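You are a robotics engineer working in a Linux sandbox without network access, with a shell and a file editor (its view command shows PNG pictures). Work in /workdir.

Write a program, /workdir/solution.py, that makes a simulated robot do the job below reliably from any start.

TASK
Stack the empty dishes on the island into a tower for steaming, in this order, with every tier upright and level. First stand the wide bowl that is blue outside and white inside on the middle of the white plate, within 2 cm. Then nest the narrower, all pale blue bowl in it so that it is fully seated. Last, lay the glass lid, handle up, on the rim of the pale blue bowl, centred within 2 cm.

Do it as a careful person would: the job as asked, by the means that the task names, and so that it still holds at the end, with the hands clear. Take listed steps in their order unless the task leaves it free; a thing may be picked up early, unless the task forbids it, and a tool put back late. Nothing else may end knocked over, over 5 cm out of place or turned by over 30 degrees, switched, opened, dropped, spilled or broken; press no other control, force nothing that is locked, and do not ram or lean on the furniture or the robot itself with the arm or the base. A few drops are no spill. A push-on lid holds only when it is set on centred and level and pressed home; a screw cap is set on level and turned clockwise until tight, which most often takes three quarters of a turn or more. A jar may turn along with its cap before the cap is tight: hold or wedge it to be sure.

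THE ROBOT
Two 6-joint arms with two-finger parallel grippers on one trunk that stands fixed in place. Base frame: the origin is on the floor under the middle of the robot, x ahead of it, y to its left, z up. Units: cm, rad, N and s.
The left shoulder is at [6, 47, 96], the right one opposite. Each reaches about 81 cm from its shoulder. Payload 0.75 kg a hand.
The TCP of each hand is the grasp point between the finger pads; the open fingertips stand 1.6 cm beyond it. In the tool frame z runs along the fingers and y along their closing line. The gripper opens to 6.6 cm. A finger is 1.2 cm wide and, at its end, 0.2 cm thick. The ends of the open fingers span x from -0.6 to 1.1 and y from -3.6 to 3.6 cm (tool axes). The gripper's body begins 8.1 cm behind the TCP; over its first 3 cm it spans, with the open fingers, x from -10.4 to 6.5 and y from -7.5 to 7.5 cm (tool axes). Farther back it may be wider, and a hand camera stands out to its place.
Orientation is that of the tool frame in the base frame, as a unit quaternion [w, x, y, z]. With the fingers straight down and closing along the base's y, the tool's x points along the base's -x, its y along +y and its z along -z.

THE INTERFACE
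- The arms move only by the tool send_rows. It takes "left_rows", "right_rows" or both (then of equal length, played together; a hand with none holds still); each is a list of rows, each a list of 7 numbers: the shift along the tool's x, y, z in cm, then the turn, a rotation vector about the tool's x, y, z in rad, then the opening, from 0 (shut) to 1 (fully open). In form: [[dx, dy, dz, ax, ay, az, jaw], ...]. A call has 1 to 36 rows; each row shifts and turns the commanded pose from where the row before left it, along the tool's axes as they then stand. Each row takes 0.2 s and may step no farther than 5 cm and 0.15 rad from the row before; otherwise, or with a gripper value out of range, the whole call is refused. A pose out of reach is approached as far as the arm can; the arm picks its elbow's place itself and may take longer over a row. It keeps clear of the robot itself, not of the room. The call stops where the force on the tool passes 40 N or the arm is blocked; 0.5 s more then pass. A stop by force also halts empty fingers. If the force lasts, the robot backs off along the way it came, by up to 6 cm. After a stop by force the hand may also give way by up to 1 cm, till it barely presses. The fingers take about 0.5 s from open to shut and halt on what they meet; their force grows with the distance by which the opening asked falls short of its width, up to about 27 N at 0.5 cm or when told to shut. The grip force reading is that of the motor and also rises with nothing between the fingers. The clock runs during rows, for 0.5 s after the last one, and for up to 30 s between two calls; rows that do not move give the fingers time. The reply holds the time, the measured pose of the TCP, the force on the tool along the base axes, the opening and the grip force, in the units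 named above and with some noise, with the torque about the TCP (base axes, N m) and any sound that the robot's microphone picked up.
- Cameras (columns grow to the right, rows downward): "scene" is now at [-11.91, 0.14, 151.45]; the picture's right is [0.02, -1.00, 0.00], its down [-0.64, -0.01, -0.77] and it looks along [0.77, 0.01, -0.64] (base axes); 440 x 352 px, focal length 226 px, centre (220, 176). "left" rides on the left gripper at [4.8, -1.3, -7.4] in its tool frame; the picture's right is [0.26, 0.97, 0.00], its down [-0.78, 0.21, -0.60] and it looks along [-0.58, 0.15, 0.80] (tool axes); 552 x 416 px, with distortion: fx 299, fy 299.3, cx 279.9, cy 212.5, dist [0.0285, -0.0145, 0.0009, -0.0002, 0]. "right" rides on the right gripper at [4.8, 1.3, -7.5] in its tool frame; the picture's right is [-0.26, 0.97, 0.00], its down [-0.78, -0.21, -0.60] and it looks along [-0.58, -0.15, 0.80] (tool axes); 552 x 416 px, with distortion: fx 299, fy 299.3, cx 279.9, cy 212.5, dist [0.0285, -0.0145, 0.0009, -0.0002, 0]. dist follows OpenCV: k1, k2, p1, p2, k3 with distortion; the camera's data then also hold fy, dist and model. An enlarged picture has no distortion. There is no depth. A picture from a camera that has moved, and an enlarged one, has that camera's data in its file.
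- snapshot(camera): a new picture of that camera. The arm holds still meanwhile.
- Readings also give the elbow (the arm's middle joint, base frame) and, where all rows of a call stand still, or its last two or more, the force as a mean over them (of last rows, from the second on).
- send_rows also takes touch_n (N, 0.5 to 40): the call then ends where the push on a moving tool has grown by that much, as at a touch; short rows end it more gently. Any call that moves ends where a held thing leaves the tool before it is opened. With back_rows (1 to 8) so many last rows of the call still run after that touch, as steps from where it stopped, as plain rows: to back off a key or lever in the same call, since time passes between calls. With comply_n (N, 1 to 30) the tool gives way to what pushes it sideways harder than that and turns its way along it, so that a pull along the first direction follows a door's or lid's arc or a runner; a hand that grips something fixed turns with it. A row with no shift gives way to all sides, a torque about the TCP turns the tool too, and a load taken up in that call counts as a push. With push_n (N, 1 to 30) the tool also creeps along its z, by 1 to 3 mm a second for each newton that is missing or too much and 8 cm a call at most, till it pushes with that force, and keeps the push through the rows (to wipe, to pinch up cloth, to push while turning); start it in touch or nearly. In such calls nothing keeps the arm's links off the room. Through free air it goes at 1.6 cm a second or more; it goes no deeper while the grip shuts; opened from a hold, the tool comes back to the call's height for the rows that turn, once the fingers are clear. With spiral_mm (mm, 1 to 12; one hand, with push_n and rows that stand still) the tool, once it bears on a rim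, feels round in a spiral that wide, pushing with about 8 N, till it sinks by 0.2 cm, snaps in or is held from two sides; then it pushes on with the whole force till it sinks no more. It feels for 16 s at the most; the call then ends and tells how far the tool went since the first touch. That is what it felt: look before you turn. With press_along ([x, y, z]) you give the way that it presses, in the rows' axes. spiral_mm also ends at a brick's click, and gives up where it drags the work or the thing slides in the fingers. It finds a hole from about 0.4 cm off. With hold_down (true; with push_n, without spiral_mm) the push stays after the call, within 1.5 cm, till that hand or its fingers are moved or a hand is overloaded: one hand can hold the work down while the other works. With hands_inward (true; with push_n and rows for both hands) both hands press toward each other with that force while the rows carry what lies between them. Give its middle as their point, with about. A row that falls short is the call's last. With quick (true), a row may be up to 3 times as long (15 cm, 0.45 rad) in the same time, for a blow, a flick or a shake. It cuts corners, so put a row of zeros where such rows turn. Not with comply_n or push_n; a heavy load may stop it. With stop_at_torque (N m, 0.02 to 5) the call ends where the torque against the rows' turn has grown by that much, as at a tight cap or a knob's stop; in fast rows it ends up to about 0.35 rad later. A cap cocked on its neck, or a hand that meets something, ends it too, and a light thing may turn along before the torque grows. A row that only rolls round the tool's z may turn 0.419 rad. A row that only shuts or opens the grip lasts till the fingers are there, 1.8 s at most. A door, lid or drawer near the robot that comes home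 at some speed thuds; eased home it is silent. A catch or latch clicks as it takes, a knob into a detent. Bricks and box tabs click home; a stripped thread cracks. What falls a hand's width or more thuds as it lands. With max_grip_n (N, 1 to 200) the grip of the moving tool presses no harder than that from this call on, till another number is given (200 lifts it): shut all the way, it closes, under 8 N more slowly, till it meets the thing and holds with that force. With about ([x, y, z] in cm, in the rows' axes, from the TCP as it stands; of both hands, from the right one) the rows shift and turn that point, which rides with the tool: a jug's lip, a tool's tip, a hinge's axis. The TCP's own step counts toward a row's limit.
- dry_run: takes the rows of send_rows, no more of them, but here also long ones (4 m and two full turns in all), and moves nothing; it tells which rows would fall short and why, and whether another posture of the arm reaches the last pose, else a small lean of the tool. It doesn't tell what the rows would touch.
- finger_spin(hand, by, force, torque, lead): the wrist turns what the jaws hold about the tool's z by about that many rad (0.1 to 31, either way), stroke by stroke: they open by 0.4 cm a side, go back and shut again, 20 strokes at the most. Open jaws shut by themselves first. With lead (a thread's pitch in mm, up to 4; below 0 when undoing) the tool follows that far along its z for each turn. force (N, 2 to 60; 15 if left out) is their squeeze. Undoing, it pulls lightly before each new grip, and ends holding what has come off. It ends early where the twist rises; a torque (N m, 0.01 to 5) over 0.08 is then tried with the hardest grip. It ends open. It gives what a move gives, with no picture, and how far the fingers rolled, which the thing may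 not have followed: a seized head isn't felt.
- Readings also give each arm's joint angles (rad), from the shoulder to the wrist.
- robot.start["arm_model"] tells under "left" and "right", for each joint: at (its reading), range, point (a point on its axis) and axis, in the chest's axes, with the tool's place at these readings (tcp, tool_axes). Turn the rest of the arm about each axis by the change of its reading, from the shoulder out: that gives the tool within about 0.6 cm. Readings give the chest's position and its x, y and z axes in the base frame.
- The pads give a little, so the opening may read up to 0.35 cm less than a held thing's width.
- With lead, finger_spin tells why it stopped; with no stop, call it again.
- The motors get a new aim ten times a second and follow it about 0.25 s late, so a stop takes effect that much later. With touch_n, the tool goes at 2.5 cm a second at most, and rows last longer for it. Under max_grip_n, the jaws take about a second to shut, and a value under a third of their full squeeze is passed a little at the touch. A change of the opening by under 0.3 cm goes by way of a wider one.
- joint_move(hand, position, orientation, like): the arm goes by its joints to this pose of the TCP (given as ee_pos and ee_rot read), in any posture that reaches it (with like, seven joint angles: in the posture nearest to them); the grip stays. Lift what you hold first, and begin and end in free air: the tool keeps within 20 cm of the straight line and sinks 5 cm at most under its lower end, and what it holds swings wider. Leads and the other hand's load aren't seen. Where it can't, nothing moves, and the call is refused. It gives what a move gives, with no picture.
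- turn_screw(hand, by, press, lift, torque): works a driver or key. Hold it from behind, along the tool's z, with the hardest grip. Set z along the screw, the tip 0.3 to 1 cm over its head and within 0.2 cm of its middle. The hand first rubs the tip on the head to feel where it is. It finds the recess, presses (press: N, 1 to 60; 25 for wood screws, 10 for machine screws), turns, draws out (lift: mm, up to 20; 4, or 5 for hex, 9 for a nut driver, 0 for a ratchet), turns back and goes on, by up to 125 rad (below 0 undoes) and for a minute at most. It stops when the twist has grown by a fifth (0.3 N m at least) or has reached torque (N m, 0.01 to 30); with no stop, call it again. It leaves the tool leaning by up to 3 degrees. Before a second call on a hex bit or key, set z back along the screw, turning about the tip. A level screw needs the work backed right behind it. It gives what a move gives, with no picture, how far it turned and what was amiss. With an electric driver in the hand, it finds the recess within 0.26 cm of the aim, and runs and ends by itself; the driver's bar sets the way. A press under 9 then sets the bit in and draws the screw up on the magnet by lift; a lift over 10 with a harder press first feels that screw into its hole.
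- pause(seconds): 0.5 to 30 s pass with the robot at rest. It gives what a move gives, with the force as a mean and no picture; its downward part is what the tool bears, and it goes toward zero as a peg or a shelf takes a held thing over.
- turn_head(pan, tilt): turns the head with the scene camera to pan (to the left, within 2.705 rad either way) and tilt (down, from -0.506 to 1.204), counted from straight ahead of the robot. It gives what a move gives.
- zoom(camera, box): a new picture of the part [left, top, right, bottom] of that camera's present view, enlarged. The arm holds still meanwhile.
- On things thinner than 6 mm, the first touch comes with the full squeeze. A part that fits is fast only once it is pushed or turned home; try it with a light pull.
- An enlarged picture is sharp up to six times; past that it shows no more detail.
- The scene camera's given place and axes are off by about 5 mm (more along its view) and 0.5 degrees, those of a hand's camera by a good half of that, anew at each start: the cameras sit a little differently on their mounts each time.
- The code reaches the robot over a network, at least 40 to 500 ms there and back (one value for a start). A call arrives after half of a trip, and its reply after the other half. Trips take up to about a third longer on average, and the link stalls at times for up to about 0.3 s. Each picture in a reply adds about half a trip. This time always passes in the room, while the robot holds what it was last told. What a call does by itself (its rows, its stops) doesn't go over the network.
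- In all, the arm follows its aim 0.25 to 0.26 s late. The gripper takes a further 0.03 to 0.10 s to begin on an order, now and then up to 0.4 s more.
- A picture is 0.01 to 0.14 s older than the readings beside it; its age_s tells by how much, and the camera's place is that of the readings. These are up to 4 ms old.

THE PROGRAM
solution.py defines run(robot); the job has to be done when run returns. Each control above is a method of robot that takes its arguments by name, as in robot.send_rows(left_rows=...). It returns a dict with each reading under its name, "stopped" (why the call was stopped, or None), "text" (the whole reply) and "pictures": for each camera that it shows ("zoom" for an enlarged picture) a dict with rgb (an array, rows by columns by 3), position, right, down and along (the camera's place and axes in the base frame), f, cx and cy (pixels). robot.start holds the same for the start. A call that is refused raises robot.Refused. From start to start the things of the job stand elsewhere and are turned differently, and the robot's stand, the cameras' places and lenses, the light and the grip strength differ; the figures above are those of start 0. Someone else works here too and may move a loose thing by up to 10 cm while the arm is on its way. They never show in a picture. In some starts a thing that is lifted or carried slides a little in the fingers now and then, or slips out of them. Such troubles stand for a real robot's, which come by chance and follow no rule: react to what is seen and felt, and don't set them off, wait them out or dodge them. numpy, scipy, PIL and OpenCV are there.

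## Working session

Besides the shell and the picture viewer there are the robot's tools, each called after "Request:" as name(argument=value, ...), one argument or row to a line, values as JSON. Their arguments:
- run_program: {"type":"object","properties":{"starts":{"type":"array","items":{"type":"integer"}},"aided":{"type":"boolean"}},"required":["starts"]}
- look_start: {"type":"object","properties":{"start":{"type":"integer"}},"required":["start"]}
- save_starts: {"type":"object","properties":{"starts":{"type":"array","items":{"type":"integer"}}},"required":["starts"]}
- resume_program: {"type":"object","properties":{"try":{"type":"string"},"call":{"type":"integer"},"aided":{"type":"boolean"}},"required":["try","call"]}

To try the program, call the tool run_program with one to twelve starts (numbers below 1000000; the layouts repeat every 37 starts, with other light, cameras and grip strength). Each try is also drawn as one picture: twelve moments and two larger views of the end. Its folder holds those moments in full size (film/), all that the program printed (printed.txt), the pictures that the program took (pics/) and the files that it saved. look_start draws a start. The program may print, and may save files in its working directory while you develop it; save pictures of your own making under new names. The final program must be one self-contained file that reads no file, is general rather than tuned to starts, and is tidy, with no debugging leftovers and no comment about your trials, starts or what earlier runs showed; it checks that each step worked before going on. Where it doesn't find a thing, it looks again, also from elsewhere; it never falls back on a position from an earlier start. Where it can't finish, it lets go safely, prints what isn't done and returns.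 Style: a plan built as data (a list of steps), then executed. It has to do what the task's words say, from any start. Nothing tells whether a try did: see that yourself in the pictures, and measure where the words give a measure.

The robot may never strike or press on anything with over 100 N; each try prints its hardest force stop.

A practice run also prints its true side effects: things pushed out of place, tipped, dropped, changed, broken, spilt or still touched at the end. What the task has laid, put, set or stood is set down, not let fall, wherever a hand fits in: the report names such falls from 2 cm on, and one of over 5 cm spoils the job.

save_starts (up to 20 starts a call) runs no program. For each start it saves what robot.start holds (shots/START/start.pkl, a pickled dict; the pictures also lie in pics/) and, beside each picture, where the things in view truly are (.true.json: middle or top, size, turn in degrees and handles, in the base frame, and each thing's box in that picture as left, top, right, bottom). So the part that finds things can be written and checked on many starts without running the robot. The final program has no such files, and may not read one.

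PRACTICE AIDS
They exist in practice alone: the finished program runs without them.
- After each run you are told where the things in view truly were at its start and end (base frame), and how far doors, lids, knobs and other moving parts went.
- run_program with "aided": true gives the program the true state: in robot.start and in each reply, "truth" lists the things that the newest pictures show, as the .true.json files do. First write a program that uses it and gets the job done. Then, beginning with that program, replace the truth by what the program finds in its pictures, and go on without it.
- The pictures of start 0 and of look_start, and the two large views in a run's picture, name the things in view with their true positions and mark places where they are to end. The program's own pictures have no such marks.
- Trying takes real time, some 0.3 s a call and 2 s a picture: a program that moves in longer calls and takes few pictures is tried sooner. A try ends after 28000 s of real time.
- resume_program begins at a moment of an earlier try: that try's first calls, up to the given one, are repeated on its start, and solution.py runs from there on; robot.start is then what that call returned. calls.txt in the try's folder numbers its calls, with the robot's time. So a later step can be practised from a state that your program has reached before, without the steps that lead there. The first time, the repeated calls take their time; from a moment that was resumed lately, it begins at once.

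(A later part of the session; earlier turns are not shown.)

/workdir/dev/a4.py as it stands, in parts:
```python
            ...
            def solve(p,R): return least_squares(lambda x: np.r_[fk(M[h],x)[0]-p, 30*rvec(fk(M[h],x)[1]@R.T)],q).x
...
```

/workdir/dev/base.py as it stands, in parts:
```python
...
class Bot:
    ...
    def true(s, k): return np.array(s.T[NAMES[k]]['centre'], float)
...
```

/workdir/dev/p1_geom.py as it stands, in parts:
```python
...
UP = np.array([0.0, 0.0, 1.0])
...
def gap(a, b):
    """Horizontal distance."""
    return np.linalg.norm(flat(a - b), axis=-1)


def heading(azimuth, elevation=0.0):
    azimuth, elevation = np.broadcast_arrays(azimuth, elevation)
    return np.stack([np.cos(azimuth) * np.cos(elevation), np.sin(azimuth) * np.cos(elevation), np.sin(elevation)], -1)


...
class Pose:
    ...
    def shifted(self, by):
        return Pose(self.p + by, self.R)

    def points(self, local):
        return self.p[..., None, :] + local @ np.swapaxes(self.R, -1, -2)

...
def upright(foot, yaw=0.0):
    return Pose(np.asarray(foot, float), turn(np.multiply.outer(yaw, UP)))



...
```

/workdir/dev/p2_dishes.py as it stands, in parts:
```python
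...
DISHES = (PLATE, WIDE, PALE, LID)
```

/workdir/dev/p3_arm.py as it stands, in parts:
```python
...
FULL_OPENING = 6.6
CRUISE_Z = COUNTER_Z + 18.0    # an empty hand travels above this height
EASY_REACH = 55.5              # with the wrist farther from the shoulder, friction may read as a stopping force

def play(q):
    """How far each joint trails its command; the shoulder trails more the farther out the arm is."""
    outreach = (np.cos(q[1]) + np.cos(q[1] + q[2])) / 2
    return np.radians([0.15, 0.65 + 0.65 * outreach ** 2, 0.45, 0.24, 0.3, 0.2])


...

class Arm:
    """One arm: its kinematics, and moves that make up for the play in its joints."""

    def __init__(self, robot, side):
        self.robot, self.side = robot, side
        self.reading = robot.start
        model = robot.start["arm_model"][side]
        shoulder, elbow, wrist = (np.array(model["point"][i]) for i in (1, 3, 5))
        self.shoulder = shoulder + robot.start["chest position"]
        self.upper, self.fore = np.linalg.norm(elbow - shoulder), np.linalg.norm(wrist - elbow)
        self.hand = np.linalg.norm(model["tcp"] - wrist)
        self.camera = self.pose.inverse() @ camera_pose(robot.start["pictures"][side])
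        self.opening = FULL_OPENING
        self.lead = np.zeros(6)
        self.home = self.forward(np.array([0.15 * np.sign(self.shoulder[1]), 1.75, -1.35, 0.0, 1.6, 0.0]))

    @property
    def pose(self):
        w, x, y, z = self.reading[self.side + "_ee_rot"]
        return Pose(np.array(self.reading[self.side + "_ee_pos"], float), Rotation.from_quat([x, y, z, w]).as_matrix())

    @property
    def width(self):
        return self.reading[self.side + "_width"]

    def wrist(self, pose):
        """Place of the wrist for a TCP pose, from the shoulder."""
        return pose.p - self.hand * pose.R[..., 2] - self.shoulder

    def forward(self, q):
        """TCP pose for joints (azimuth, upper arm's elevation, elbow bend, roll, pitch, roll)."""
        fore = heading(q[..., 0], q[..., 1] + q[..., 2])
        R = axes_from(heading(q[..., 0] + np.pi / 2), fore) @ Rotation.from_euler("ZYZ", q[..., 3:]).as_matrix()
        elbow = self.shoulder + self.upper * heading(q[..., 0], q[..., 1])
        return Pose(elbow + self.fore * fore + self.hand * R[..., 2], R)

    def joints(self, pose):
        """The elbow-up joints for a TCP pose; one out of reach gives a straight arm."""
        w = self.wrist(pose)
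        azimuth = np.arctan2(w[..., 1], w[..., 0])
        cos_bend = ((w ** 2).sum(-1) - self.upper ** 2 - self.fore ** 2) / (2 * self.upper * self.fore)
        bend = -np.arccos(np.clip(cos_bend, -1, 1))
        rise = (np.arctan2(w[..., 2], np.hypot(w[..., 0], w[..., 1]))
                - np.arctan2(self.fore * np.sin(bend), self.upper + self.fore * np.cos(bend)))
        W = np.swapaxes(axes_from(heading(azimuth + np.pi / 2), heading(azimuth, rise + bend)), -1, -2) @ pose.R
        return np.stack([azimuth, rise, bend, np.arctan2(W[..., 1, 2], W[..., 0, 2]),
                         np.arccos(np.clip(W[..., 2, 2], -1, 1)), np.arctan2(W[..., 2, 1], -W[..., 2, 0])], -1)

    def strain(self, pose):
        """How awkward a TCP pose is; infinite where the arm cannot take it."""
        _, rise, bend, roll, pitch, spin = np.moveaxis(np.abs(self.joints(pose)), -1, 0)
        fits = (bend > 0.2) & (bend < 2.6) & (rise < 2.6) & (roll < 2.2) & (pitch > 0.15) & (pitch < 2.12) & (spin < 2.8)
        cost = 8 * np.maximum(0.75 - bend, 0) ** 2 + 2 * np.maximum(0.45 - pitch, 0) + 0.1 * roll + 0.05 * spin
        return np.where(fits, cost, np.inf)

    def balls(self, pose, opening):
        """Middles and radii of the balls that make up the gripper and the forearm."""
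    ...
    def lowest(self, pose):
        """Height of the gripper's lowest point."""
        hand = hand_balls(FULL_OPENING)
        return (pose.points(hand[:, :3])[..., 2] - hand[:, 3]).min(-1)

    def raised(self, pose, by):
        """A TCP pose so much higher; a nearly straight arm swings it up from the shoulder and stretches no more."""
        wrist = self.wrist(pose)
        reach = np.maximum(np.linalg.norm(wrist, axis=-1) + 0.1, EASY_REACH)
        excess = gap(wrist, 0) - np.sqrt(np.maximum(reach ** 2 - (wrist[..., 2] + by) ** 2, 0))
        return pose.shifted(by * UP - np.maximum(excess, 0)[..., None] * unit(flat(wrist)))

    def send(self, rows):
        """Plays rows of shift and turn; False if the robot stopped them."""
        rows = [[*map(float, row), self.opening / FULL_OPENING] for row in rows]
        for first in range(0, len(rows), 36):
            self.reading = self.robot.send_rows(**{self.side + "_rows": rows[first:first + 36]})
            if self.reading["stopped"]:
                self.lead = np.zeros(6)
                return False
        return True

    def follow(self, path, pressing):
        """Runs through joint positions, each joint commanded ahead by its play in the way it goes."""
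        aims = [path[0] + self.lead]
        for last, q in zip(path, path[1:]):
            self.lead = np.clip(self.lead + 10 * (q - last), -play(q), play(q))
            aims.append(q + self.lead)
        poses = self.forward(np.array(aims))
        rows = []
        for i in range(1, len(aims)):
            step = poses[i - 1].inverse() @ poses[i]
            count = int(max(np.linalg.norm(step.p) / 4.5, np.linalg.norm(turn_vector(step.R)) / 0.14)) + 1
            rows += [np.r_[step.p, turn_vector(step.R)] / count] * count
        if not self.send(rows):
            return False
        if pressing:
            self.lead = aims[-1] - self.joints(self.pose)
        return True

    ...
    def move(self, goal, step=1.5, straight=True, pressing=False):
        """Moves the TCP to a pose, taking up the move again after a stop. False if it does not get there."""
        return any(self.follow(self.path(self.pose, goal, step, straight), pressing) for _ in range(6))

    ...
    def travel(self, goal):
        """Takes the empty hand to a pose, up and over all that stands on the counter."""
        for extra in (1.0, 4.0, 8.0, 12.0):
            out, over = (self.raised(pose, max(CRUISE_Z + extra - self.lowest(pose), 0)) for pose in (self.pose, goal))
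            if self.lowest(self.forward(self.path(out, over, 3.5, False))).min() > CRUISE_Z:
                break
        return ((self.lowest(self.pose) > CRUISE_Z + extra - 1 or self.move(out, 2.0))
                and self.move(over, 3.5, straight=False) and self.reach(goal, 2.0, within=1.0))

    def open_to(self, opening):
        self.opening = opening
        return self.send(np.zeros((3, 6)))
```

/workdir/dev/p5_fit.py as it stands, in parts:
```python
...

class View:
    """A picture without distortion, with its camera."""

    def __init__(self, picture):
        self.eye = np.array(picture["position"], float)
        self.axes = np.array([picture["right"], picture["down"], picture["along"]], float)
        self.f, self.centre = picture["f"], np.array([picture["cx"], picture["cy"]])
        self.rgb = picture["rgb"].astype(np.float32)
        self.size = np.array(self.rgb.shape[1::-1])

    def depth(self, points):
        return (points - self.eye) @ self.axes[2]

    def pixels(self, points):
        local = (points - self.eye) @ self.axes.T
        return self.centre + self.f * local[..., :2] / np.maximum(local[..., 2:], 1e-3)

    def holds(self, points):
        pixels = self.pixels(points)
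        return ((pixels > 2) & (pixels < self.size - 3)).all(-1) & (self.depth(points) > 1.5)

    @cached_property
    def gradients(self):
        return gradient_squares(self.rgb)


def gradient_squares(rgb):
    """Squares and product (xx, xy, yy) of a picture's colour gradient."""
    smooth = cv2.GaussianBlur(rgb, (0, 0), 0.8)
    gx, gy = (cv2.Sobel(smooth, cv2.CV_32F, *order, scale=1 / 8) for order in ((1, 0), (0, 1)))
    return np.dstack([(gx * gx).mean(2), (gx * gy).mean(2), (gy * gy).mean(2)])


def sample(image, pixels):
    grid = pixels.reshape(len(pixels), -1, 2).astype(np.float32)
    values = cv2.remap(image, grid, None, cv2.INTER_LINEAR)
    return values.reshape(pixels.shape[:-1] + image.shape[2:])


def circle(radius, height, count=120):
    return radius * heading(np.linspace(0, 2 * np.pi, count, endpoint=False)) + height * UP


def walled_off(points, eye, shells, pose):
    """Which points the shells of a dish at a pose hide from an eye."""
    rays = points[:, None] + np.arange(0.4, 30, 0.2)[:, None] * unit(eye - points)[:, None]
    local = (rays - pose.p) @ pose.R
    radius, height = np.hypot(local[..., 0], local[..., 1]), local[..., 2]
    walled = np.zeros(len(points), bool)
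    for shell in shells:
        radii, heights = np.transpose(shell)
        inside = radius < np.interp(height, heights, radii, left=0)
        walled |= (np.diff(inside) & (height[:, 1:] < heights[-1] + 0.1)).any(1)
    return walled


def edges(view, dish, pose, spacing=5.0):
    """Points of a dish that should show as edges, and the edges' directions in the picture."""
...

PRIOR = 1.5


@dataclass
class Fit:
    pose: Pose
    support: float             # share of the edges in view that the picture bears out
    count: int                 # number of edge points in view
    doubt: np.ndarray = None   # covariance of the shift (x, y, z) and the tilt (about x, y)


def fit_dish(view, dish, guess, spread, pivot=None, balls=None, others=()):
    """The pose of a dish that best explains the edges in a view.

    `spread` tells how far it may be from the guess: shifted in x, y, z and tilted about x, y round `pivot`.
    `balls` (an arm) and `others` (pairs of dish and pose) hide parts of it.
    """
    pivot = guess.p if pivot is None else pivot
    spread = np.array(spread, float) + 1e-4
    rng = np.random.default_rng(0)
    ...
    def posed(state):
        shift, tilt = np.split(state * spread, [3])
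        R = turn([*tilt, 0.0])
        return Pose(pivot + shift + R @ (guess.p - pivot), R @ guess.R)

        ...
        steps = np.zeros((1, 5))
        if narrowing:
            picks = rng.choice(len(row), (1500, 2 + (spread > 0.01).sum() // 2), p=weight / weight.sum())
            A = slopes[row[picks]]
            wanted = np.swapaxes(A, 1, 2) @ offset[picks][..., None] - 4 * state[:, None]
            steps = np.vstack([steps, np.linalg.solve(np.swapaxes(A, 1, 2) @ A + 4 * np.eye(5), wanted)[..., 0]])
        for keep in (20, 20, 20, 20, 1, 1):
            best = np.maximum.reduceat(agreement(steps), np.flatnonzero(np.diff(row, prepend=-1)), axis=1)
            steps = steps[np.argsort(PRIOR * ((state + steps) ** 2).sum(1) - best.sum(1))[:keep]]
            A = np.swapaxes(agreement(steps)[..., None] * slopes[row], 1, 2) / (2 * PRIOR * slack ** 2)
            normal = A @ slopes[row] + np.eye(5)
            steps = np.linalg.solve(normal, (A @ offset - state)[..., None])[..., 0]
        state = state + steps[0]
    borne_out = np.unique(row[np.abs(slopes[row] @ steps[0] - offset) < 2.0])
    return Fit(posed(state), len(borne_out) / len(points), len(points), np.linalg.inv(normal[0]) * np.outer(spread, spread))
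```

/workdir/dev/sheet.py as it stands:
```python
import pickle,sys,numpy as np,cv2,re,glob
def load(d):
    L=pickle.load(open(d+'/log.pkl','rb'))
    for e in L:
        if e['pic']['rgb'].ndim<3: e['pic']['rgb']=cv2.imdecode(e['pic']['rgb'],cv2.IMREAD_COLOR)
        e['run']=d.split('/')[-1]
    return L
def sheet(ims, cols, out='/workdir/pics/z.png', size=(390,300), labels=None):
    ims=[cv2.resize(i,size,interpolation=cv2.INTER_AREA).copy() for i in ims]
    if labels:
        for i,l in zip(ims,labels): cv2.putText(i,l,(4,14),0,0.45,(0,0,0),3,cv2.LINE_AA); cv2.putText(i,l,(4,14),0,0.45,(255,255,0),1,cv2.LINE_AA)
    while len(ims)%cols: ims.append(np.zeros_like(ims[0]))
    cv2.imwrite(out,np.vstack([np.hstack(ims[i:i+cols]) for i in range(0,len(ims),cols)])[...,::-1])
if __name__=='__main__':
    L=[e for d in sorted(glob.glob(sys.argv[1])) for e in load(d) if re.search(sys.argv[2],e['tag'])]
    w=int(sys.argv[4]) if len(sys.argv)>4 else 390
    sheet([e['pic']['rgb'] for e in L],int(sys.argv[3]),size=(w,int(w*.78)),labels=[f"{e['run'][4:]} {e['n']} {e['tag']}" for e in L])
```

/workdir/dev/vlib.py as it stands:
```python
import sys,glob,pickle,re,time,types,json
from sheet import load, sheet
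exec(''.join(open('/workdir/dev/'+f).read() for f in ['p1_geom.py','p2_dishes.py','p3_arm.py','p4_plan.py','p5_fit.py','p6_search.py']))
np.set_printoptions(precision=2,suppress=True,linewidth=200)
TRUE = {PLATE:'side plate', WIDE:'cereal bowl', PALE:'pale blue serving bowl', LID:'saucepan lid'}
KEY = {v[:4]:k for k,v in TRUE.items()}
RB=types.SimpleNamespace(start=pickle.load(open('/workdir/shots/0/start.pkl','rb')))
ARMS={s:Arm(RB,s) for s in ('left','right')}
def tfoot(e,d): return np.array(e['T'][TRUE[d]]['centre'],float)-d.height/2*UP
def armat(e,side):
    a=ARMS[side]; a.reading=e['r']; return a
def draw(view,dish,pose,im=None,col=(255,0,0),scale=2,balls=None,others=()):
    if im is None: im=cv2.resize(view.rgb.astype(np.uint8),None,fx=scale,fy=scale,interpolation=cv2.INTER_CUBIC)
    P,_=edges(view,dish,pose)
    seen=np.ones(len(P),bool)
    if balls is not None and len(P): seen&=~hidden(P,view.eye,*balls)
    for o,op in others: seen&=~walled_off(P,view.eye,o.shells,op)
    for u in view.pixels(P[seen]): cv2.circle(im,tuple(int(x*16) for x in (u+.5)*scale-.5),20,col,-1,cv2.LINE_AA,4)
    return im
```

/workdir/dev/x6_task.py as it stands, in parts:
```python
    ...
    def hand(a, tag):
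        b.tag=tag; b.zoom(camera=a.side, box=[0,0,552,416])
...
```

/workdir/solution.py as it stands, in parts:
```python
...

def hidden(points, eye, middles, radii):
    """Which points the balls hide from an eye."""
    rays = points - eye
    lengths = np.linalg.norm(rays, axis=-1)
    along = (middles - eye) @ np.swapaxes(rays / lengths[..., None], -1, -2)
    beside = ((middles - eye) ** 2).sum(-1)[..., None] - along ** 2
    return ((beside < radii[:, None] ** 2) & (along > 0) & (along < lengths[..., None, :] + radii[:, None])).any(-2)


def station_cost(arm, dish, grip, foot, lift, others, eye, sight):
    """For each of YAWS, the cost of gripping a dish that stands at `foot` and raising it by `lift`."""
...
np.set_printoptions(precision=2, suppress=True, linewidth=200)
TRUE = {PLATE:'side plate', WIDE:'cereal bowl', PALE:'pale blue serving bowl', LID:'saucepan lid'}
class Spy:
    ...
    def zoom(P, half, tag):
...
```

View /workdir/pics/z.png

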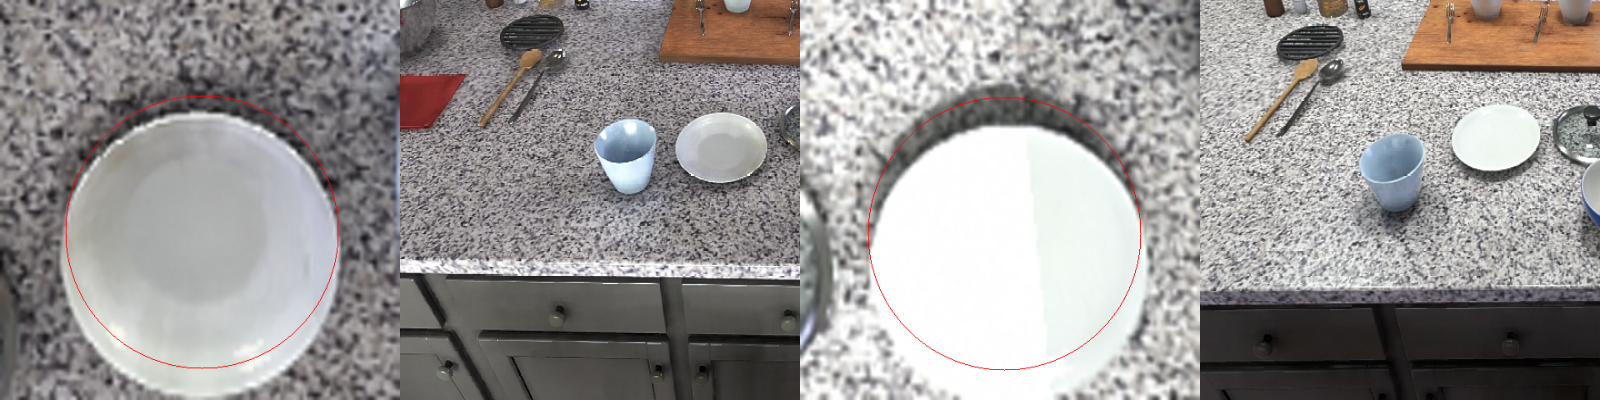

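```bash
cd /workdir/dev
python3 - <<'E'
s=open('p5_fit.py').read()
s=s.replace("""    borne_out = np.unique(row[np.abs(slopes[row] @ steps[0] - offset) < 2.0])
    return Fit(posed(state), len(borne_out) / len(points), len(points), np.linalg.inv(normal[0]) * np.outer(spread, spread))
""","""    near = np.abs(slopes[row] @ steps[0] - offset) < 2.0
    borne_out = np.unique(row[near]); strong = np.unique(row[near & (weight > 0.5)])
    return Fit(posed(state), len(borne_out) / len(points), len(points), len(strong) / len(points))
""")
open('p5_fit.py','w').write(s)
E
cat > v10.py <<'E'
from vlib import *
rng=np.random.default_rng(1); N={}; R={}
for run in sorted(glob.glob('../runs/009*')):
    for e in load(run):
        m=re.match('(rest|pre|hover|low|down|end)_(....)',e['tag'])
        if not m: continue
        d=KEY[m.group(2)]; v=View(e['pic']); W={k:upright(tfoot(e,k)) for k in DISHES}
        B=[armat(e,s).balls(ARMS[s].pose,ARMS[s].width) for s in ARMS]; B=(np.vstack([b[0] for b in B]),np.concatenate([b[1] for b in B]))
        oth=[(k,p) for k,p in W.items() if k is not d]; g=W[d]
        f=fit_dish(v,d,g,[1,1,.7,.15,.15],g.p+d.height*.6*UP,B,oth)
        c=f.pose.points(d.height/2*UP[None])[0]-g.p-d.height/2*UP
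        if m.group(1) in('hover','low','down','end') : print(run[-1],e['tag'].ljust(11),'%.2f %.2f %3d'%(f.support,f.doubt or 0,f.count),c,'tilt %.0f/%d'%(np.degrees(f.pose.tilt),e['T'][TRUE[d]]['tilt']), ' '.join('%s %.2f'%(TRUE[k][:4],fit_dish(v,k,W[k],[1,1,0,0,0],None,B,[(j,p) for j,p in W.items() if j is not k]).support) for k in DISHES if k is not d and gap(W[k].p,g.p)<4))
        if m.group(1)=='rest':
            for i in range(4):
                f=fit_dish(v,d,g.shifted(heading(rng.uniform(0,7))*rng.uniform(4,8)),[1,1,0,.05,.05],None,B,oth)
                if gap(f.pose.p,g.p)>1.5: N.setdefault(m.group(2),[]).append((f.support,f.doubt))
for k in N: print(k,np.max(N[k],0),np.mean(N[k],0))
E
python3 v10.py
```

```text
0 hover_cere  0.97 0.93 286 [ 0.1  -0.37  0.68] tilt 4/3 
0 low_cere    0.97 0.93 283 [ 0.18 -0.35  0.66] tilt 4/3 
0 down_cere   0.98 0.91 285 [ 0.17 -0.35  0.68] tilt 4/3 
0 end_cere    0.95 0.92 296 [ 0.33 -0.32  0.53] tilt 1/0 
0 hover_cere  0.00 0.00   0 [0. 0. 0.] tilt 0/11 
0 low_cere    0.93 0.83  99 [ 0.36 -0.34  0.74] tilt 9/9 side 0.99
0 down_cere   0.94 0.90 114 [ 0.59 -0.35  0.55] tilt 4/3 side 0.98
0 end_cere    0.98 0.98 248 [ 0.59 -0.3   0.6 ] tilt 1/0 side 0.84
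0 hover_pale  0.90 0.80 243 [-0.04 -0.36  0.92] tilt 5/5 side 0.74 cere 0.90
0 low_pale    0.94 0.80 157 [-0.03 -0.4   0.9 ] tilt 4/4 side 0.76 cere 0.95
0 down_pale   0.80 0.66 205 [-0.24 -0.35  0.99] tilt 6/6 side 0.95 cere 0.97
0 end_pale    0.92 0.84 257 [-0.13 -0.39  0.95] tilt 1/0 side 0.81 cere 0.84
0 hover_sauc  0.73 0.52  92 [ 0.61 -0.35  0.41] tilt 0/1 
0 low_sauc    0.85 0.74  81 [ 1.05 -0.52  0.52] tilt 4/1 
0 down_sauc   0.78 0.62 252 [ 0.18 -0.33  0.51] tilt 1/0 
0 end_sauc    0.81 0.66 406 [ 0.16 -0.37  0.54] tilt 1/0 
0 hover_sauc  0.82 0.70 207 [ 0.55 -0.39  0.39] tilt 2/1 side 0.74 cere 0.91 pale 0.76
0 low_sauc    0.78 0.64 201 [ 0.89 -0.39  0.04] tilt 1/0 side 0.75 cere 0.98 pale 0.54
0 down_sauc   0.77 0.59 198 [ 0.93 -0.42  0.03] tilt 2/1 side 0.77 cere 0.99 pale 0.59
0 end_sauc    0.87 0.70 327 [ 0.39 -0.29  0.54] tilt 1/0 side 0.72 cere 0.98 pale 0.69
1 hover_cere  0.00 0.00   0 [0. 0. 0.] tilt 0/15 
1 low_cere    0.90 0.86 227 [1.63 0.05 0.07] tilt 5/6 
1 down_cere   0.93 0.88 219 [1.61 0.04 0.05] tilt 6/6 
1 end_cere    0.99 0.95 238 [ 1.75  0.06 -0.05] tilt 5/5 
1 hover_cere  0.93 0.89 228 [1.71 0.02 0.05] tilt 17/17 
1 low_cere    0.93 0.91 243 [1.46 0.04 0.49] tilt 19/18 side 0.84
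1 down_cere   0.94 0.92 218 [1.25 0.05 0.58] tilt 11/10 side 0.84
1 end_cere    0.97 0.95 215 [1.6  0.05 0.42] tilt 1/0 side 0.92
1 hover_pale  0.86 0.77 244 [ 0.89 -0.13  0.75] tilt 20/19 side 0.80 cere 0.97
1 low_pale    0.85 0.74 215 [ 1.11 -0.1   0.6 ] tilt 18/17 side 0.83 cere 0.95
1 down_pale   0.79 0.75 225 [ 0.86 -0.08  0.8 ] tilt 19/18 side 0.85 cere 0.94
1 end_pale    0.88 0.86 225 [ 0.71 -0.08  0.84] tilt 1/0 side 0.80 cere 0.88
1 hover_sauc  0.75 0.66  67 [0.91 0.04 0.49] tilt 1/1 
1 low_sauc    0.80 0.72 252 [ 1.48  0.03 -0.13] tilt 3/2 
1 down_sauc   0.78 0.71 245 [1.35 0.07 0.01] tilt 1/0 
1 end_sauc    0.86 0.75 415 [1.21 0.06 0.13] tilt 1/0 
1 hover_sauc  0.76 0.66 170 [1.07 0.02 0.59] tilt 7/6 side 0.88 cere 0.99 pale 0.00
1 low_sauc    0.80 0.69 177 [1.06 0.03 0.52] tilt 6/6 side 0.88 cere 0.97 pale 0.00
1 down_sauc   0.81 0.73 173 [1.13 0.01 0.59] tilt 4/4 side 0.88 cere 1.00 pale 0.57
1 end_sauc    0.92 0.80 300 [ 1.24 -0.06  0.38] tilt 1/0 side 0.88 cere 0.98 pale 0.62
2 hover_cere  0.94 0.93 218 [0.39 0.64 0.73] tilt 1/0 side 0.67
2 low_cere    0.96 0.94 216 [0.47 0.63 0.77] tilt 0/0 side 0.73
2 down_cere   0.95 0.94 217 [0.57 0.73 0.65] tilt 1/1 side 0.75
2 end_cere    0.99 0.99 258 [0.35 0.58 0.92] tilt 1/0 side 0.67
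2 hover_pale  0.83 0.58 247 [-0.03  0.58  1.23] tilt 4/4 side 0.67 cere 0.86
2 low_pale    0.83 0.64 230 [-0.15  0.54  1.26] tilt 4/4 side 0.69 cere 0.94
2 down_pale   0.83 0.62 201 [-0.14  0.54  1.23] tilt 1/0 side 0.73 cere 0.97
2 end_pale    0.88 0.78 286 [-0.18  0.54  1.28] tilt 1/0 side 0.68 cere 0.84
2 hover_sauc  0.81 0.68 198 [0.59 0.69 0.5 ] tilt 1/0 side 0.57 cere 0.98 pale 0.59
2 low_sauc    0.73 0.59 211 [0.14 0.56 1.02] tilt 1/0 side 0.55 cere 0.99 pale 0.00
2 down_sauc   0.70 0.56 217 [0.18 0.53 0.92] tilt 1/0 side 0.63 cere 1.00 pale 0.61
2 end_sauc    0.84 0.71 360 [0.1  0.53 1.01] tilt 1/0 side 0.57 cere 1.00 pale 0.62
side [0.48 0.39] [0.25 0.11]
cere [0.34 0.19] [0.22 0.11]
pale [0.41 0.24] [0.3  0.11]
sauc [0.64 0.52] [0.31 0.14]
```

```bash
cd /workdir/dev; cat > p1_geom.py <<'E'
"""Stacks plate, wide bowl, pale bowl and glass lid into a tower for steaming.

Lengths are in cm and angles in rad, in the robot's base frame unless a name says otherwise.
"""
from dataclasses import dataclass
from functools import cached_property

import cv2
import numpy as np
from scipy.spatial.transform import Rotation

UP = np.array([0.0, 0.0, 1.0])
COUNTER_Z = 91.4


# ---------------------------------------------------------------------------- geometry

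def unit(v):
    return v / np.maximum(np.linalg.norm(v, axis=-1, keepdims=True), 1e-9)


def flat(v):
    return v * np.array([1.0, 1.0, 0.0])


def gap(a, b):
    """Horizontal distance."""
    return np.linalg.norm(flat(a - b), axis=-1)


def heading(azimuth, elevation=0.0):
    azimuth, elevation = np.broadcast_arrays(azimuth, elevation)
    return np.stack([np.cos(azimuth) * np.cos(elevation), np.sin(azimuth) * np.cos(elevation), np.sin(elevation)], -1)


def azimuth_of(v):
    return np.arctan2(v[..., 1], v[..., 0])


def circle(radius, height, count=120):
    return radius * heading(np.linspace(0, 2 * np.pi, count, endpoint=False)) + height * UP


def turn(vector):
    return Rotation.from_rotvec(vector).as_matrix()


def turn_vector(matrix):
    return Rotation.from_matrix(matrix).as_rotvec()


def axes_from(y, z):
    return np.stack([np.cross(y, z), y, z], -1)


def wrapped(angle):
    return (angle + np.pi) % (2 * np.pi) - np.pi


@dataclass
class Pose:
    """Place and axes of a hand's TCP, a camera or the middle of a dish's foot. Either may be a batch."""
    p: np.ndarray
    R: np.ndarray

    def __matmul__(self, other):
        return Pose(self.p + (self.R @ other.p[..., None])[..., 0], self.R @ other.R)

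    def __getitem__(self, index):
        return Pose(self.p[index], self.R[index])

    def inverse(self):
        return Pose(-self.R.T @ self.p, self.R.T)

    def shifted(self, by):
        return Pose(self.p + by, self.R)

    def spun(self, yaw):
        """The same pose turned about its own z."""
        return Pose(self.p, self.R @ turn(np.multiply.outer(yaw, UP)))

    def points(self, local):
        return self.p[..., None, :] + local @ np.swapaxes(self.R, -1, -2)

    def above(self, height):
        """The point so far along its z."""
        return self.p + height * self.R[..., 2]

    def toward(self, other, share):
        """The pose at a share of the straight way to another pose."""
        share = np.asarray(share)[..., None]
        return Pose(self.p + share * (other.p - self.p), turn(share * turn_vector(other.R @ self.R.T)) @ self.R)

    def levelled(self):
        """The same pose with its z turned upright the shortest way."""
        about = np.cross(self.R[:, 2], UP)
        return Pose(self.p, turn(about / np.sinc(self.tilt / np.pi)) @ self.R)

    @property
    def tilt(self):
        return np.arccos(np.clip(self.R[2, 2], -1, 1))


def upright(foot):
    return Pose(np.asarray(foot, float), np.eye(3))


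def camera_pose(picture):
    axes = np.transpose([picture["right"], picture["down"], picture["along"]])
    return Pose(np.array(picture["position"], float), Rotation.from_matrix(axes).as_matrix())
E
cat > p2_dishes.py <<'E'


# ---------------------------------------------------------------------------- the dishes

@dataclass(frozen=True)
class Patch:
    """A patch of a dish's surface, with the range of its colour as compared with the counter's stone."""
    radius: float              # toward the camera; away from it if negative
    height: float
    brightness: tuple = (0.0, 9.0)
    blueness: tuple = (-1.0, 1.0)
    roughness: float = 0.04


@dataclass(frozen=True)
class Dish:
    """A round dish. Its shape is given in pairs of radius and height above the foot."""
    name: str
    shells: tuple              # outlines of its opaque, convex parts, each from the bottom up
    rings: tuple               # circles that show as edges
    bulk: tuple                # cylinders that hold it, the widest first
    patches: tuple
    seat: float = 0.0          # height at which the next tier's foot rests in or on it
    pinch: tuple = ()          # middle of the stretch of wall, or of the knob, that is gripped
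    bite: float = 0.0          # how far below that the fingertips go on a wall
    flare: float = 0.0         # slant of the gripped wall
    width: tuple = ()          # least and greatest opening of fingers that hold it
    wide_open: float = 6.6     # opening of the fingers as they come
    loose: float = 6.6         # opening of the fingers as they leave

    @property
    def radius(self):
        return self.bulk[0][0]

    @property
    def height(self):
        return self.bulk[-1][1]


PLATE = Dish("white plate",
             shells=(((5.5, 0.0), (9.99, 1.81), (9.95, 1.95)),), rings=(), bulk=((10.0, 2.0),),
             patches=(Patch(6.5, 1.0, (0.6, 9.0), (-0.15, 0.12)), Patch(-3.0, 0.6, (0.6, 9.0), (-0.15, 0.12))),
             seat=0.6)
WIDE = Dish("wide blue and white bowl",
            shells=(((3.45, 0.05), (4.99, 1.67), (5.99, 2.76), (6.8, 4.04), (7.22, 5.32), (7.38, 6.77)),),
            rings=((7.35, 6.78), (3.46, 0.93)), bulk=((7.5, 6.8),),
            patches=(Patch(-6.5, 4.6, (0.5, 9.0), (-0.25, 0.15)), Patch(7.2, 5.3, blueness=(0.2, 1.0), roughness=0.1)),
            seat=0.85, pinch=(7.0, 5.25), bite=1.6, flare=0.3, width=(0.35, 2.2), wide_open=5.4, loose=3.2)
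PALE = Dish("pale blue bowl",
            shells=(((3.48, 0.0), (3.79, 0.63), (4.4, 2.25), (5.22, 4.97), (5.95, 8.2)),),
            rings=((5.97, 8.19), (5.74, 8.35), (3.41, 0.85)), bulk=((6.0, 8.3),),
            patches=(Patch(-5.0, 5.0, (0.35, 9.0), (0.02, 0.45)), Patch(5.3, 5.5, blueness=(-0.1, 0.4))),
            seat=8.35, pinch=(5.45, 6.7), bite=1.6, flare=0.24, width=(0.2, 1.6), wide_open=5.4, loose=2.0)
LID = Dish("glass lid",
           shells=(((8.1, 0.0), (9.0, 0.79), (9.0, 0.95), (8.1, 1.48)), ((1.16, 3.2), (0.85, 4.3)),
                   ((1.58, 4.47), (1.94, 4.85), (2.01, 5.46), (1.69, 5.8))),
           rings=((8.21, 1.4), (8.05, 0.01)), bulk=((9.0, 1.6), (6.0, 3.0), (2.0, 5.8)),
           patches=(Patch(0.8, 5.8, (0.0, 0.85), roughness=0.2), Patch(5.0, 2.5, (0.35, 9.0), roughness=0.5)),
           pinch=(0.0, 5.1), width=(1.4, 4.6))
DISHES = (PLATE, WIDE, PALE, LID)
E
python3 - <<'E'
s=open('p3_arm.py').read()
a=s.index('class Arm:'); b=s.index('    def wrist(self')
s=s[:a]+'''class Arm:
    """One arm: its kinematics, and moves that make up for the play and the zero errors of its joints."""

    def __init__(self, robot, side):
        self.robot, self.side = robot, side
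        self.reading = robot.start
        model = robot.start["arm_model"][side]
        shoulder, elbow, wrist = (np.array(model["point"][i]) for i in (1, 3, 5))
        self.shoulder = shoulder + robot.start["chest position"]
        self.upper, self.fore = np.linalg.norm(elbow - shoulder), np.linalg.norm(wrist - elbow)
        self.hand = np.linalg.norm(model["tcp"] - wrist)

        tcp = Pose(np.array(robot.start[side + "_ee_pos"], float),
                   Rotation.from_quat(np.roll(robot.start[side + "_ee_rot"], -1)).as_matrix())
        self.camera = tcp.inverse() @ camera_pose(robot.start["pictures"][side])
        self.zero = self.joints(tcp) - self.motor_angles
        self.bias = np.zeros(6)
        self.doubt = np.diag(FIRST_DOUBT ** 2)
        self.lead = np.zeros(6)
        self.opening = FULL_OPENING
        self.home = self.forward(np.array([0.15 * np.sign(shoulder[1]), 1.75, -1.35, 0.0, 1.6, 0.0]))

    @property
    def motor_angles(self):
        mirror = -np.sign(self.shoulder[1])
        return np.delete(self.reading[self.side + "_joint angles"], 2) * [mirror, -1, -1, mirror, 1, mirror]

    @property
    def angles(self):
        return self.motor_angles + self.zero + self.bias

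    @property
    def pose(self):
        return self.forward(self.angles)

    @property
    def width(self):
        return self.reading[self.side + "_width"]

'''+s[b:]
s=s.replace("        azimuth = np.arctan2(w[..., 1], w[..., 0])\n","        azimuth = azimuth_of(w)\n")
s=s.replace("rise = (np.arctan2(w[..., 2], np.hypot(w[..., 0], w[..., 1]))","rise = (np.arctan2(w[..., 2], gap(w, 0))")
s=s.replace('''    def strain(self, pose):
        """How awkward a TCP pose is; infinite where the arm cannot take it."""''','''    def strain(self, pose, least_bend=0.2):
        """How awkward a TCP pose is; infinite where the arm cannot take it."""''')
s=s.replace("fits = (bend > 0.2) & (bend < 2.6) & (rise < 2.6) & (roll < 2.2) & (pitch > 0.15) & (pitch < 2.12) & (spin < 2.8)","fits = ((bend > least_bend) & (bend < 2.6) & (rise < 2.6)\n                & (roll < 2.2) & (pitch > 0.15) & (pitch < 2.1) & (spin < 2.8))")
a=s.index('    def raised(self'); b=s.index('    def send(self')
s=s[:a]+'''    def raised(self, pose, by):
        """A TCP pose shifted upward by a vector, and drawn in so that a nearly straight arm stretches no more."""
        reach = np.maximum(np.linalg.norm(self.wrist(pose), axis=-1) + 0.1, EASY_REACH)
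        wrist = self.wrist(pose) + by
        excess = gap(wrist, 0) - np.sqrt(np.maximum(reach ** 2 - wrist[..., 2] ** 2, 0))
        return pose.shifted(by - np.maximum(excess, 0)[..., None] * unit(flat(wrist)))

    def view(self):
        picture = self.robot.zoom(camera=self.side, box=[0, 0, *self.robot.start["pictures"][self.side]["rgb"].shape[1::-1]])
        return View(picture["pictures"]["zoom"], self.pose @ self.camera)

    def calibrate(self, seen, known, height):
        """Corrects the joints' zeros and the shoulder's place, so that a dish `seen` from the hand is where it is `known`."""
        in_tool = self.pose.inverse() @ seen

        def miss(change):
            dish = self.forward(self.angles + change[:6]).shifted(change[6:]) @ in_tool
            return np.r_[dish.above(height) - known.above(height), (dish.R - known.R)[:2, 2]]

        slopes = np.transpose([miss(1e-4 * d) - miss(np.zeros(9)) for d in np.eye(9)]) / 1e-4
        doubt = self.doubt + np.diag(DRIFT ** 2)
        gain = doubt @ slopes.T @ np.linalg.inv(slopes @ doubt @ slopes.T + np.diag(SIGHT_NOISE ** 2))
        change = -gain @ miss(np.zeros(9))
        self.bias, self.shoulder = self.bias + change[:6], self.shoulder + change[6:]
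        self.doubt = doubt - gain @ slopes @ doubt

'''+s[b:]
s=s.replace("poses = self.forward(np.array(aims))","poses = self.forward(np.array(aims) - self.bias)")
s=s.replace("self.lead = aims[-1] - self.joints(self.pose)","self.lead = aims[-1] - self.angles")
s=s.replace("self.raised(pose, max(CRUISE_Z + extra - self.lowest(pose), 0)) for pose in (self.pose, goal))","self.raised(pose, max(CRUISE_Z + extra - self.lowest(pose), 0) * UP)\n                         for pose in (self.pose, goal))")
s=s.replace('''

def play(q):''','''
# Standard deviations of the six joint zeros and the shoulder's place, and of a dish's place and tilt seen from the hand.
FIRST_DOUBT = np.r_[np.radians([1.0, 0.5, 0.5, 2.0, 1.2, 2.5]), 0.7, 0.7, 0.5]
DRIFT = np.r_[np.radians([0.1, 0.2, 0.2, 0.3, 0.3, 0.3]), 0.3, 0.3, 0.2]
SIGHT_NOISE = np.array([0.15, 0.15, 0.15, 0.014, 0.014])


def play(q):''')
open('p3_arm.py','w').write(s)

s=open('p5_fit.py').read()
a=s.index('class View'); b=s.index('    def depth')
s=s[:a]+'''class View:
    """A picture without distortion, with the pose of its camera."""

    def __init__(self, picture, camera):
        self.eye, self.axes = camera.p, camera.R.T
        self.f, self.centre = picture["f"], np.array([picture["cx"], picture["cy"]])
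        self.rgb = picture["rgb"].astype(np.float32)
        self.size = np.array(self.rgb.shape[1::-1])

'''+s[b:]
s=s.replace('''        return gradient_squares(self.rgb)
''','''        return gradient_squares(self.rgb)

    @cached_property
    def stone(self):
        """Colour of the counter's speckled stone, the grainiest part of the picture."""
        grain = graininess(self.rgb)
        return np.median(self.rgb[grain >= np.percentile(grain, 75)], axis=0) + 1.0


def graininess(rgb):
    grey = rgb.mean(2)
    return cv2.medianBlur(np.minimum(8 * np.abs(grey - cv2.blur(grey, (5, 5))), 255).astype(np.uint8), 15)
''')
a=s.index('def circle'); b=s.index('def walled_off'); s=s[:a]+s[b:]
a=s.index('PRIOR = 1.5'); b=s.index('def fit_dish')
s=s[:a]+'''@dataclass
class Fit:
    pose: Pose
    support: float             # share of the edges in view that the picture bears out
    count: int                 # number of edge points in view


'''+s[b:]
s=s.replace("np.argsort(PRIOR * ((state","np.argsort(1.5 * ((state").replace("(2 * PRIOR * slack ** 2)","(3 * slack ** 2)")
s=s.replace("""            normal = A @ slopes[row] + np.eye(5)
            steps = np.linalg.solve(normal, (A""","""            steps = np.linalg.solve(A @ slopes[row] + np.eye(5), (A""")
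a=s.index('    near = np.abs(slopes')
s=s[:a]+'''    borne_out = np.unique(row[(np.abs(slopes[row] @ steps[0] - offset) < 2.0) & (weight > 0.4)])
    return Fit(posed(state), len(borne_out) / len(points), len(points))


def looks_like(view, dish, pose):
    """Whether a view shows the colours of a dish at a pose."""
    arc = heading(azimuth_of(view.eye - pose.p) + np.linspace(-0.7, 0.7, 25))
    for patch in dish.patches:
        points = pose.above(patch.height) + patch.radius * arc
        points = points[view.holds(points)]
        if len(points) < 10:
            return False
        red, green, blue = (sample(view.rgb, view.pixels(points)) / view.stone).T
        brightness = (red + green + blue) / 3
        if not (patch.brightness[0] < np.median(brightness) < patch.brightness[1]
                and patch.blueness[0] < np.median((blue - red) / (blue + red + 0.02)) < patch.blueness[1]
                and np.median(np.abs(np.diff(brightness))) < patch.roughness * np.median(brightness)):
            return False
    return True
'''
s='\n'+s if not s.startswith('\n\n') else s
open('p5_fit.py','w').write(s)
E
cat > p6_search.py <<'E'


# ---------------------------------------------------------------------------- searching the counter

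CELL = 0.25


class CounterMap:
    """The counter as seen from above, put together from views that share one eye."""

    def __init__(self, views):
        self.views, self.eye = views, views[0].eye
        x, y = np.mgrid[10:100:CELL, -75:75:CELL]
        self.grid = np.dstack([x, y, np.full_like(x, COUNTER_Z)])
        self.rgb = np.zeros(self.grid.shape, np.float32)
        for view in views:
            held = view.holds(self.grid)
            self.rgb[held] = (160 * sample(view.rgb, view.pixels(self.grid)) / view.stone)[held]

    def candidates(self, dish):
        """Poses on the counter at which a ring like the dish's rim and its colours show, the clearest first."""
        radius, height = max(dish.shells[0])
        scale = (self.eye[2] - COUNTER_Z) / (self.eye[2] - COUNTER_Z - height)
        xx, xy, yy = np.moveaxis(gradient_squares(self.rgb), -1, 0)
        v, u = np.mgrid[-52:53, -52:53]
        twice = 2 * np.arctan2(v, u)
        score = -1.0
        for stretch in (0.97, 1.0, 1.03):
            band = np.exp(-0.3 * (np.hypot(u, v) - radius * scale * stretch / CELL) ** 2)
            score = np.maximum(score, sum(cv2.filter2D(part / (xx + yy + 6.0), -1, band * wave / band.sum())
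                                          for part, wave in ((xx - yy, np.cos(twice)), (2 * xy, np.sin(twice)))))
        peaks = (score == cv2.dilate(score, np.ones((13, 13)))) & (score > 0.15)
        spots = self.grid[peaks][np.argsort(-score[peaks])[:25]]
        poses = [upright(flat(self.eye + (spot - self.eye) / scale) + COUNTER_Z * UP) for spot in spots]
        return [pose for pose in poses if any(looks_like(view, dish, pose) for view in self.views)]

    def free_spots(self, radius):
        """Places, 2 cm apart, with bare stone all round them out to a radius."""
        grain = graininess(self.rgb)
        colour = cv2.blur(self.rgb, (11, 11))
        stone = ((grain > 0.3 * np.percentile(grain, 90)) & (colour.mean(2) > 70)
                 & (np.ptp(colour, axis=2) < 0.25 * colour.mean(2)))
        room = cv2.distanceTransform(np.pad(stone, 1).astype(np.uint8), cv2.DIST_L2, 5)[1:-1, 1:-1] * CELL
        return self.grid[::8, ::8][room[::8, ::8] > radius]


class HeadCamera:
    """The scene camera, which enlarges what it is asked to look at."""

    def __init__(self, robot):
        self.robot = robot
        self.picture = robot.start["pictures"]["scene"]
        self.shift = np.zeros(3)

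    def view_of(self, picture):
        return View(picture, camera_pose(picture).shifted(self.shift))

    @property
    def eye(self):
        return self.shift + self.picture["position"]

    def face(self, point):
        way = point - self.eye
        self.robot.turn_head(pan=float(azimuth_of(way)), tilt=float(min(np.arctan2(-way[2], gap(way, 0)), 1.2)))
        self.picture = self.robot.snapshot(camera="scene")["pictures"]["scene"]

    def look(self, point, half_width=16.0):
        """An enlarged view round a point; the head turns if that lies at the picture's edge."""
        if not self.view_of(self.picture).holds(point + circle(10.0, 0.0, 8)).all():
            self.face(point)
        whole = self.view_of(self.picture)
        half = whole.size * np.clip(half_width * whole.f / whole.depth(point) / whole.size[0], 1 / 12, 1 / 2)
        middle = np.clip(whole.pixels(point), half, whole.size - half)
        reply = self.robot.zoom(camera="scene", box=np.r_[middle - half, middle + half].tolist())
        return self.view_of(reply["pictures"]["zoom"])

    def map(self, y=0.0):
        return CounterMap([self.look(np.array([50.0, y + side, COUNTER_Z + 3]), 40.0) for side in (24, -24)])
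E
cat > p4_plan.py <<'E'


# ---------------------------------------------------------------------------- choosing grips and ways

YAWS = np.radians(np.arange(-180, 180, 10.0))
STANDOFF = 5.5                 # how far above its grip the hand waits
HEADROOM = 2.8                 # how high a carried dish passes over others


def grip_pose(dish, lean, flip):
    """TCP pose in the dish's frame: on the wall below the rim or on the knob, leaning about the closing line."""
    radius, height = dish.pinch
    fingers = np.cos(lean) * heading(0.0, -dish.flare - np.pi / 2) + np.sin(lean) * np.array([0.0, 1.0, 0.0])
    beyond = dish.bite / np.cos(lean) - 1.6 if dish.bite else 0.0
    return Pose([radius, 0.0, height] + beyond * fingers, axes_from(flip * heading(0.0, -dish.flare), fingers))


def way_out(dish, pose):
    """Direction along the gripped wall in which the fingers leave a dish at a pose."""
    return pose.R @ heading(0.0, np.pi / 2 - dish.flare)


def clearance(middles, radii, others):
    """Least distance of balls from the counter and from the dishes that stand in `others`."""
    room = middles[..., 2] - COUNTER_Z
    for dish, pose in others.items():
        for radius, height in dish.bulk:
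            beside, above = gap(middles, pose.p) - radius, middles[..., 2] - pose.p[2] - height
            room = np.minimum(room, np.hypot(np.maximum(beside, 0), np.maximum(above, 0)))
    return (room - radii).min(-1)


def body_clearance(arm, pose, opening, others):
    """Clearance of the gripper and the forearm, but for the fingers' ends."""
    middles, radii = arm.balls(pose, opening)
    return clearance(middles[..., radii > 1.2, :], radii[radii > 1.2], others)


def station_cost(arm, dish, grip, poses, opening, others, eye, sight, least_bend=0.4):
    """Cost of holding a dish by a grip at each of some poses; `sight` weighs how much the arm hides it from the eye."""
    tcp = poses @ grip
    room = body_clearance(arm, tcp, opening, others)
    rim = poses.p + circle(*dish.bulk[0], 36)
    cost = (0.7 * arm.strain(tcp, least_bend) + 0.3 * arm.strain(arm.raised(tcp, 10 * UP)) + 0.3 * np.maximum(3.0 - room, 0)
            + sight * hidden(rim, eye, *arm.balls(tcp, opening)).mean(-1))
    return np.where(room > 0.7, cost, np.inf)


def carry_height(dish, start, end, others):
    """Height of the foot at which a dish passes over all that stands along its way."""
    way = np.linspace(start, end, 30)
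    tops = [pose.p[2] + height for other, pose in others.items() for radius, height in other.bulk
            if gap(way, pose.p).min() < radius + dish.radius + 3.5]
    return max(tops + [start[2], end[2]]) + HEADROOM


@dataclass
class Carry:
    """A way to take a dish from one pose to another with one arm."""
    cost: float
    arm: Arm
    grip: Pose
    start: Pose
    end: Pose
    height: float

    def passable(self, others):
        a, b = (self.arm.raised(pose @ self.grip, (self.height - pose.p[2]) * UP) for pose in (self.start, self.end))
        way = a.toward(b, np.linspace(0, 1, 16))
        return (np.isfinite(self.arm.strain(way)).all() and np.abs(np.diff(self.arm.joints(way), axis=0)).max() < 0.5
                and body_clearance(self.arm, way, 2.0, others).min() > 2.0)


def plan_carry(arms, dish, start, end, others, eye):
    """The easiest Carry between two poses of a dish, whatever their yaw, or None."""
    height = carry_height(dish, start.p, end.p, others)
    most, sag, flips = (70, 0.5, (1,)) if dish is LID else (60, 2.0, (1, -1))
    options = []
    for arm in arms:
        for lean in np.radians(np.arange(-most, most + 1, 5)):
            for flip in flips:
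                grip = grip_pose(dish, lean, flip)
                taking = station_cost(arm, dish, grip, start.spun(YAWS), dish.wide_open, others, eye, 1.0)
                putting = station_cost(arm, dish, grip, end.spun(YAWS), dish.loose, others, eye, 2.0)
                total = taking[:, None] + putting + 0.15 * np.abs(wrapped(YAWS[:, None] - YAWS)) + sag * lean ** 2
                i, j = np.unravel_index(total.argmin(), total.shape)
                options += [Carry(total[i, j] + 0.1 * extra, arm, grip, start.spun(YAWS[i]), end.spun(YAWS[j]), height + extra)
                            for extra in (0.0, 3.0) if np.isfinite(total[i, j])]
    return next((carry for carry in sorted(options, key=lambda c: c.cost) if carry.passable(others)), None)


def look_pose(arm, middle, R, distance):
    """TCP pose with the axes R that puts a point, at a distance from the hand's camera, into the free part of its picture."""
    return Pose(middle - R @ (arm.camera.p + distance * arm.camera.R @ unit(np.array([0.0, -0.2, 1.0]))), R)


def outward_axes(arm, point):
    """Tool axes with the fingers down and a little away from the shoulder, toward a point."""
    azimuth = azimuth_of(point - arm.shoulder)
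    return axes_from(heading(azimuth + np.pi / 2), heading(azimuth, 0.45 - np.pi / 2))


def plan_looks(arm, dish, tcp, where):
    """TCP poses from which the hand's camera sees the whole dish, those most like the pose `tcp` first."""
    middle, rim = where[dish].above(dish.height / 2), where[dish].points(circle(*dish.bulk[0], 24))
    options = []
    for share in np.linspace(0, 1, 6):
        R = tcp.toward(Pose(tcp.p, outward_axes(arm, middle)), share).R
        for distance in (23.0, 27.0, 32.0, 38.0):
            pose = look_pose(arm, middle, R, distance)
            eye = (pose @ arm.camera).p
            steepness = unit(eye - middle)[2]
            covered = sum(walled_off(rim, eye, other.shells, where[other]).mean() for other in where if other is not dish)
            cost = (arm.strain(pose, 0.5) + share + 0.04 * distance + 3 * covered
                    + 6 * max(0.42 - steepness, 0) + 2 * max(steepness - 0.8, 0))
            if np.isfinite(cost) and clearance(*arm.balls(pose, FULL_OPENING), where) > 3.5:
                options.append((cost, pose))
    return [pose for _, pose in sorted(options, key=lambda option: option[0])]
E
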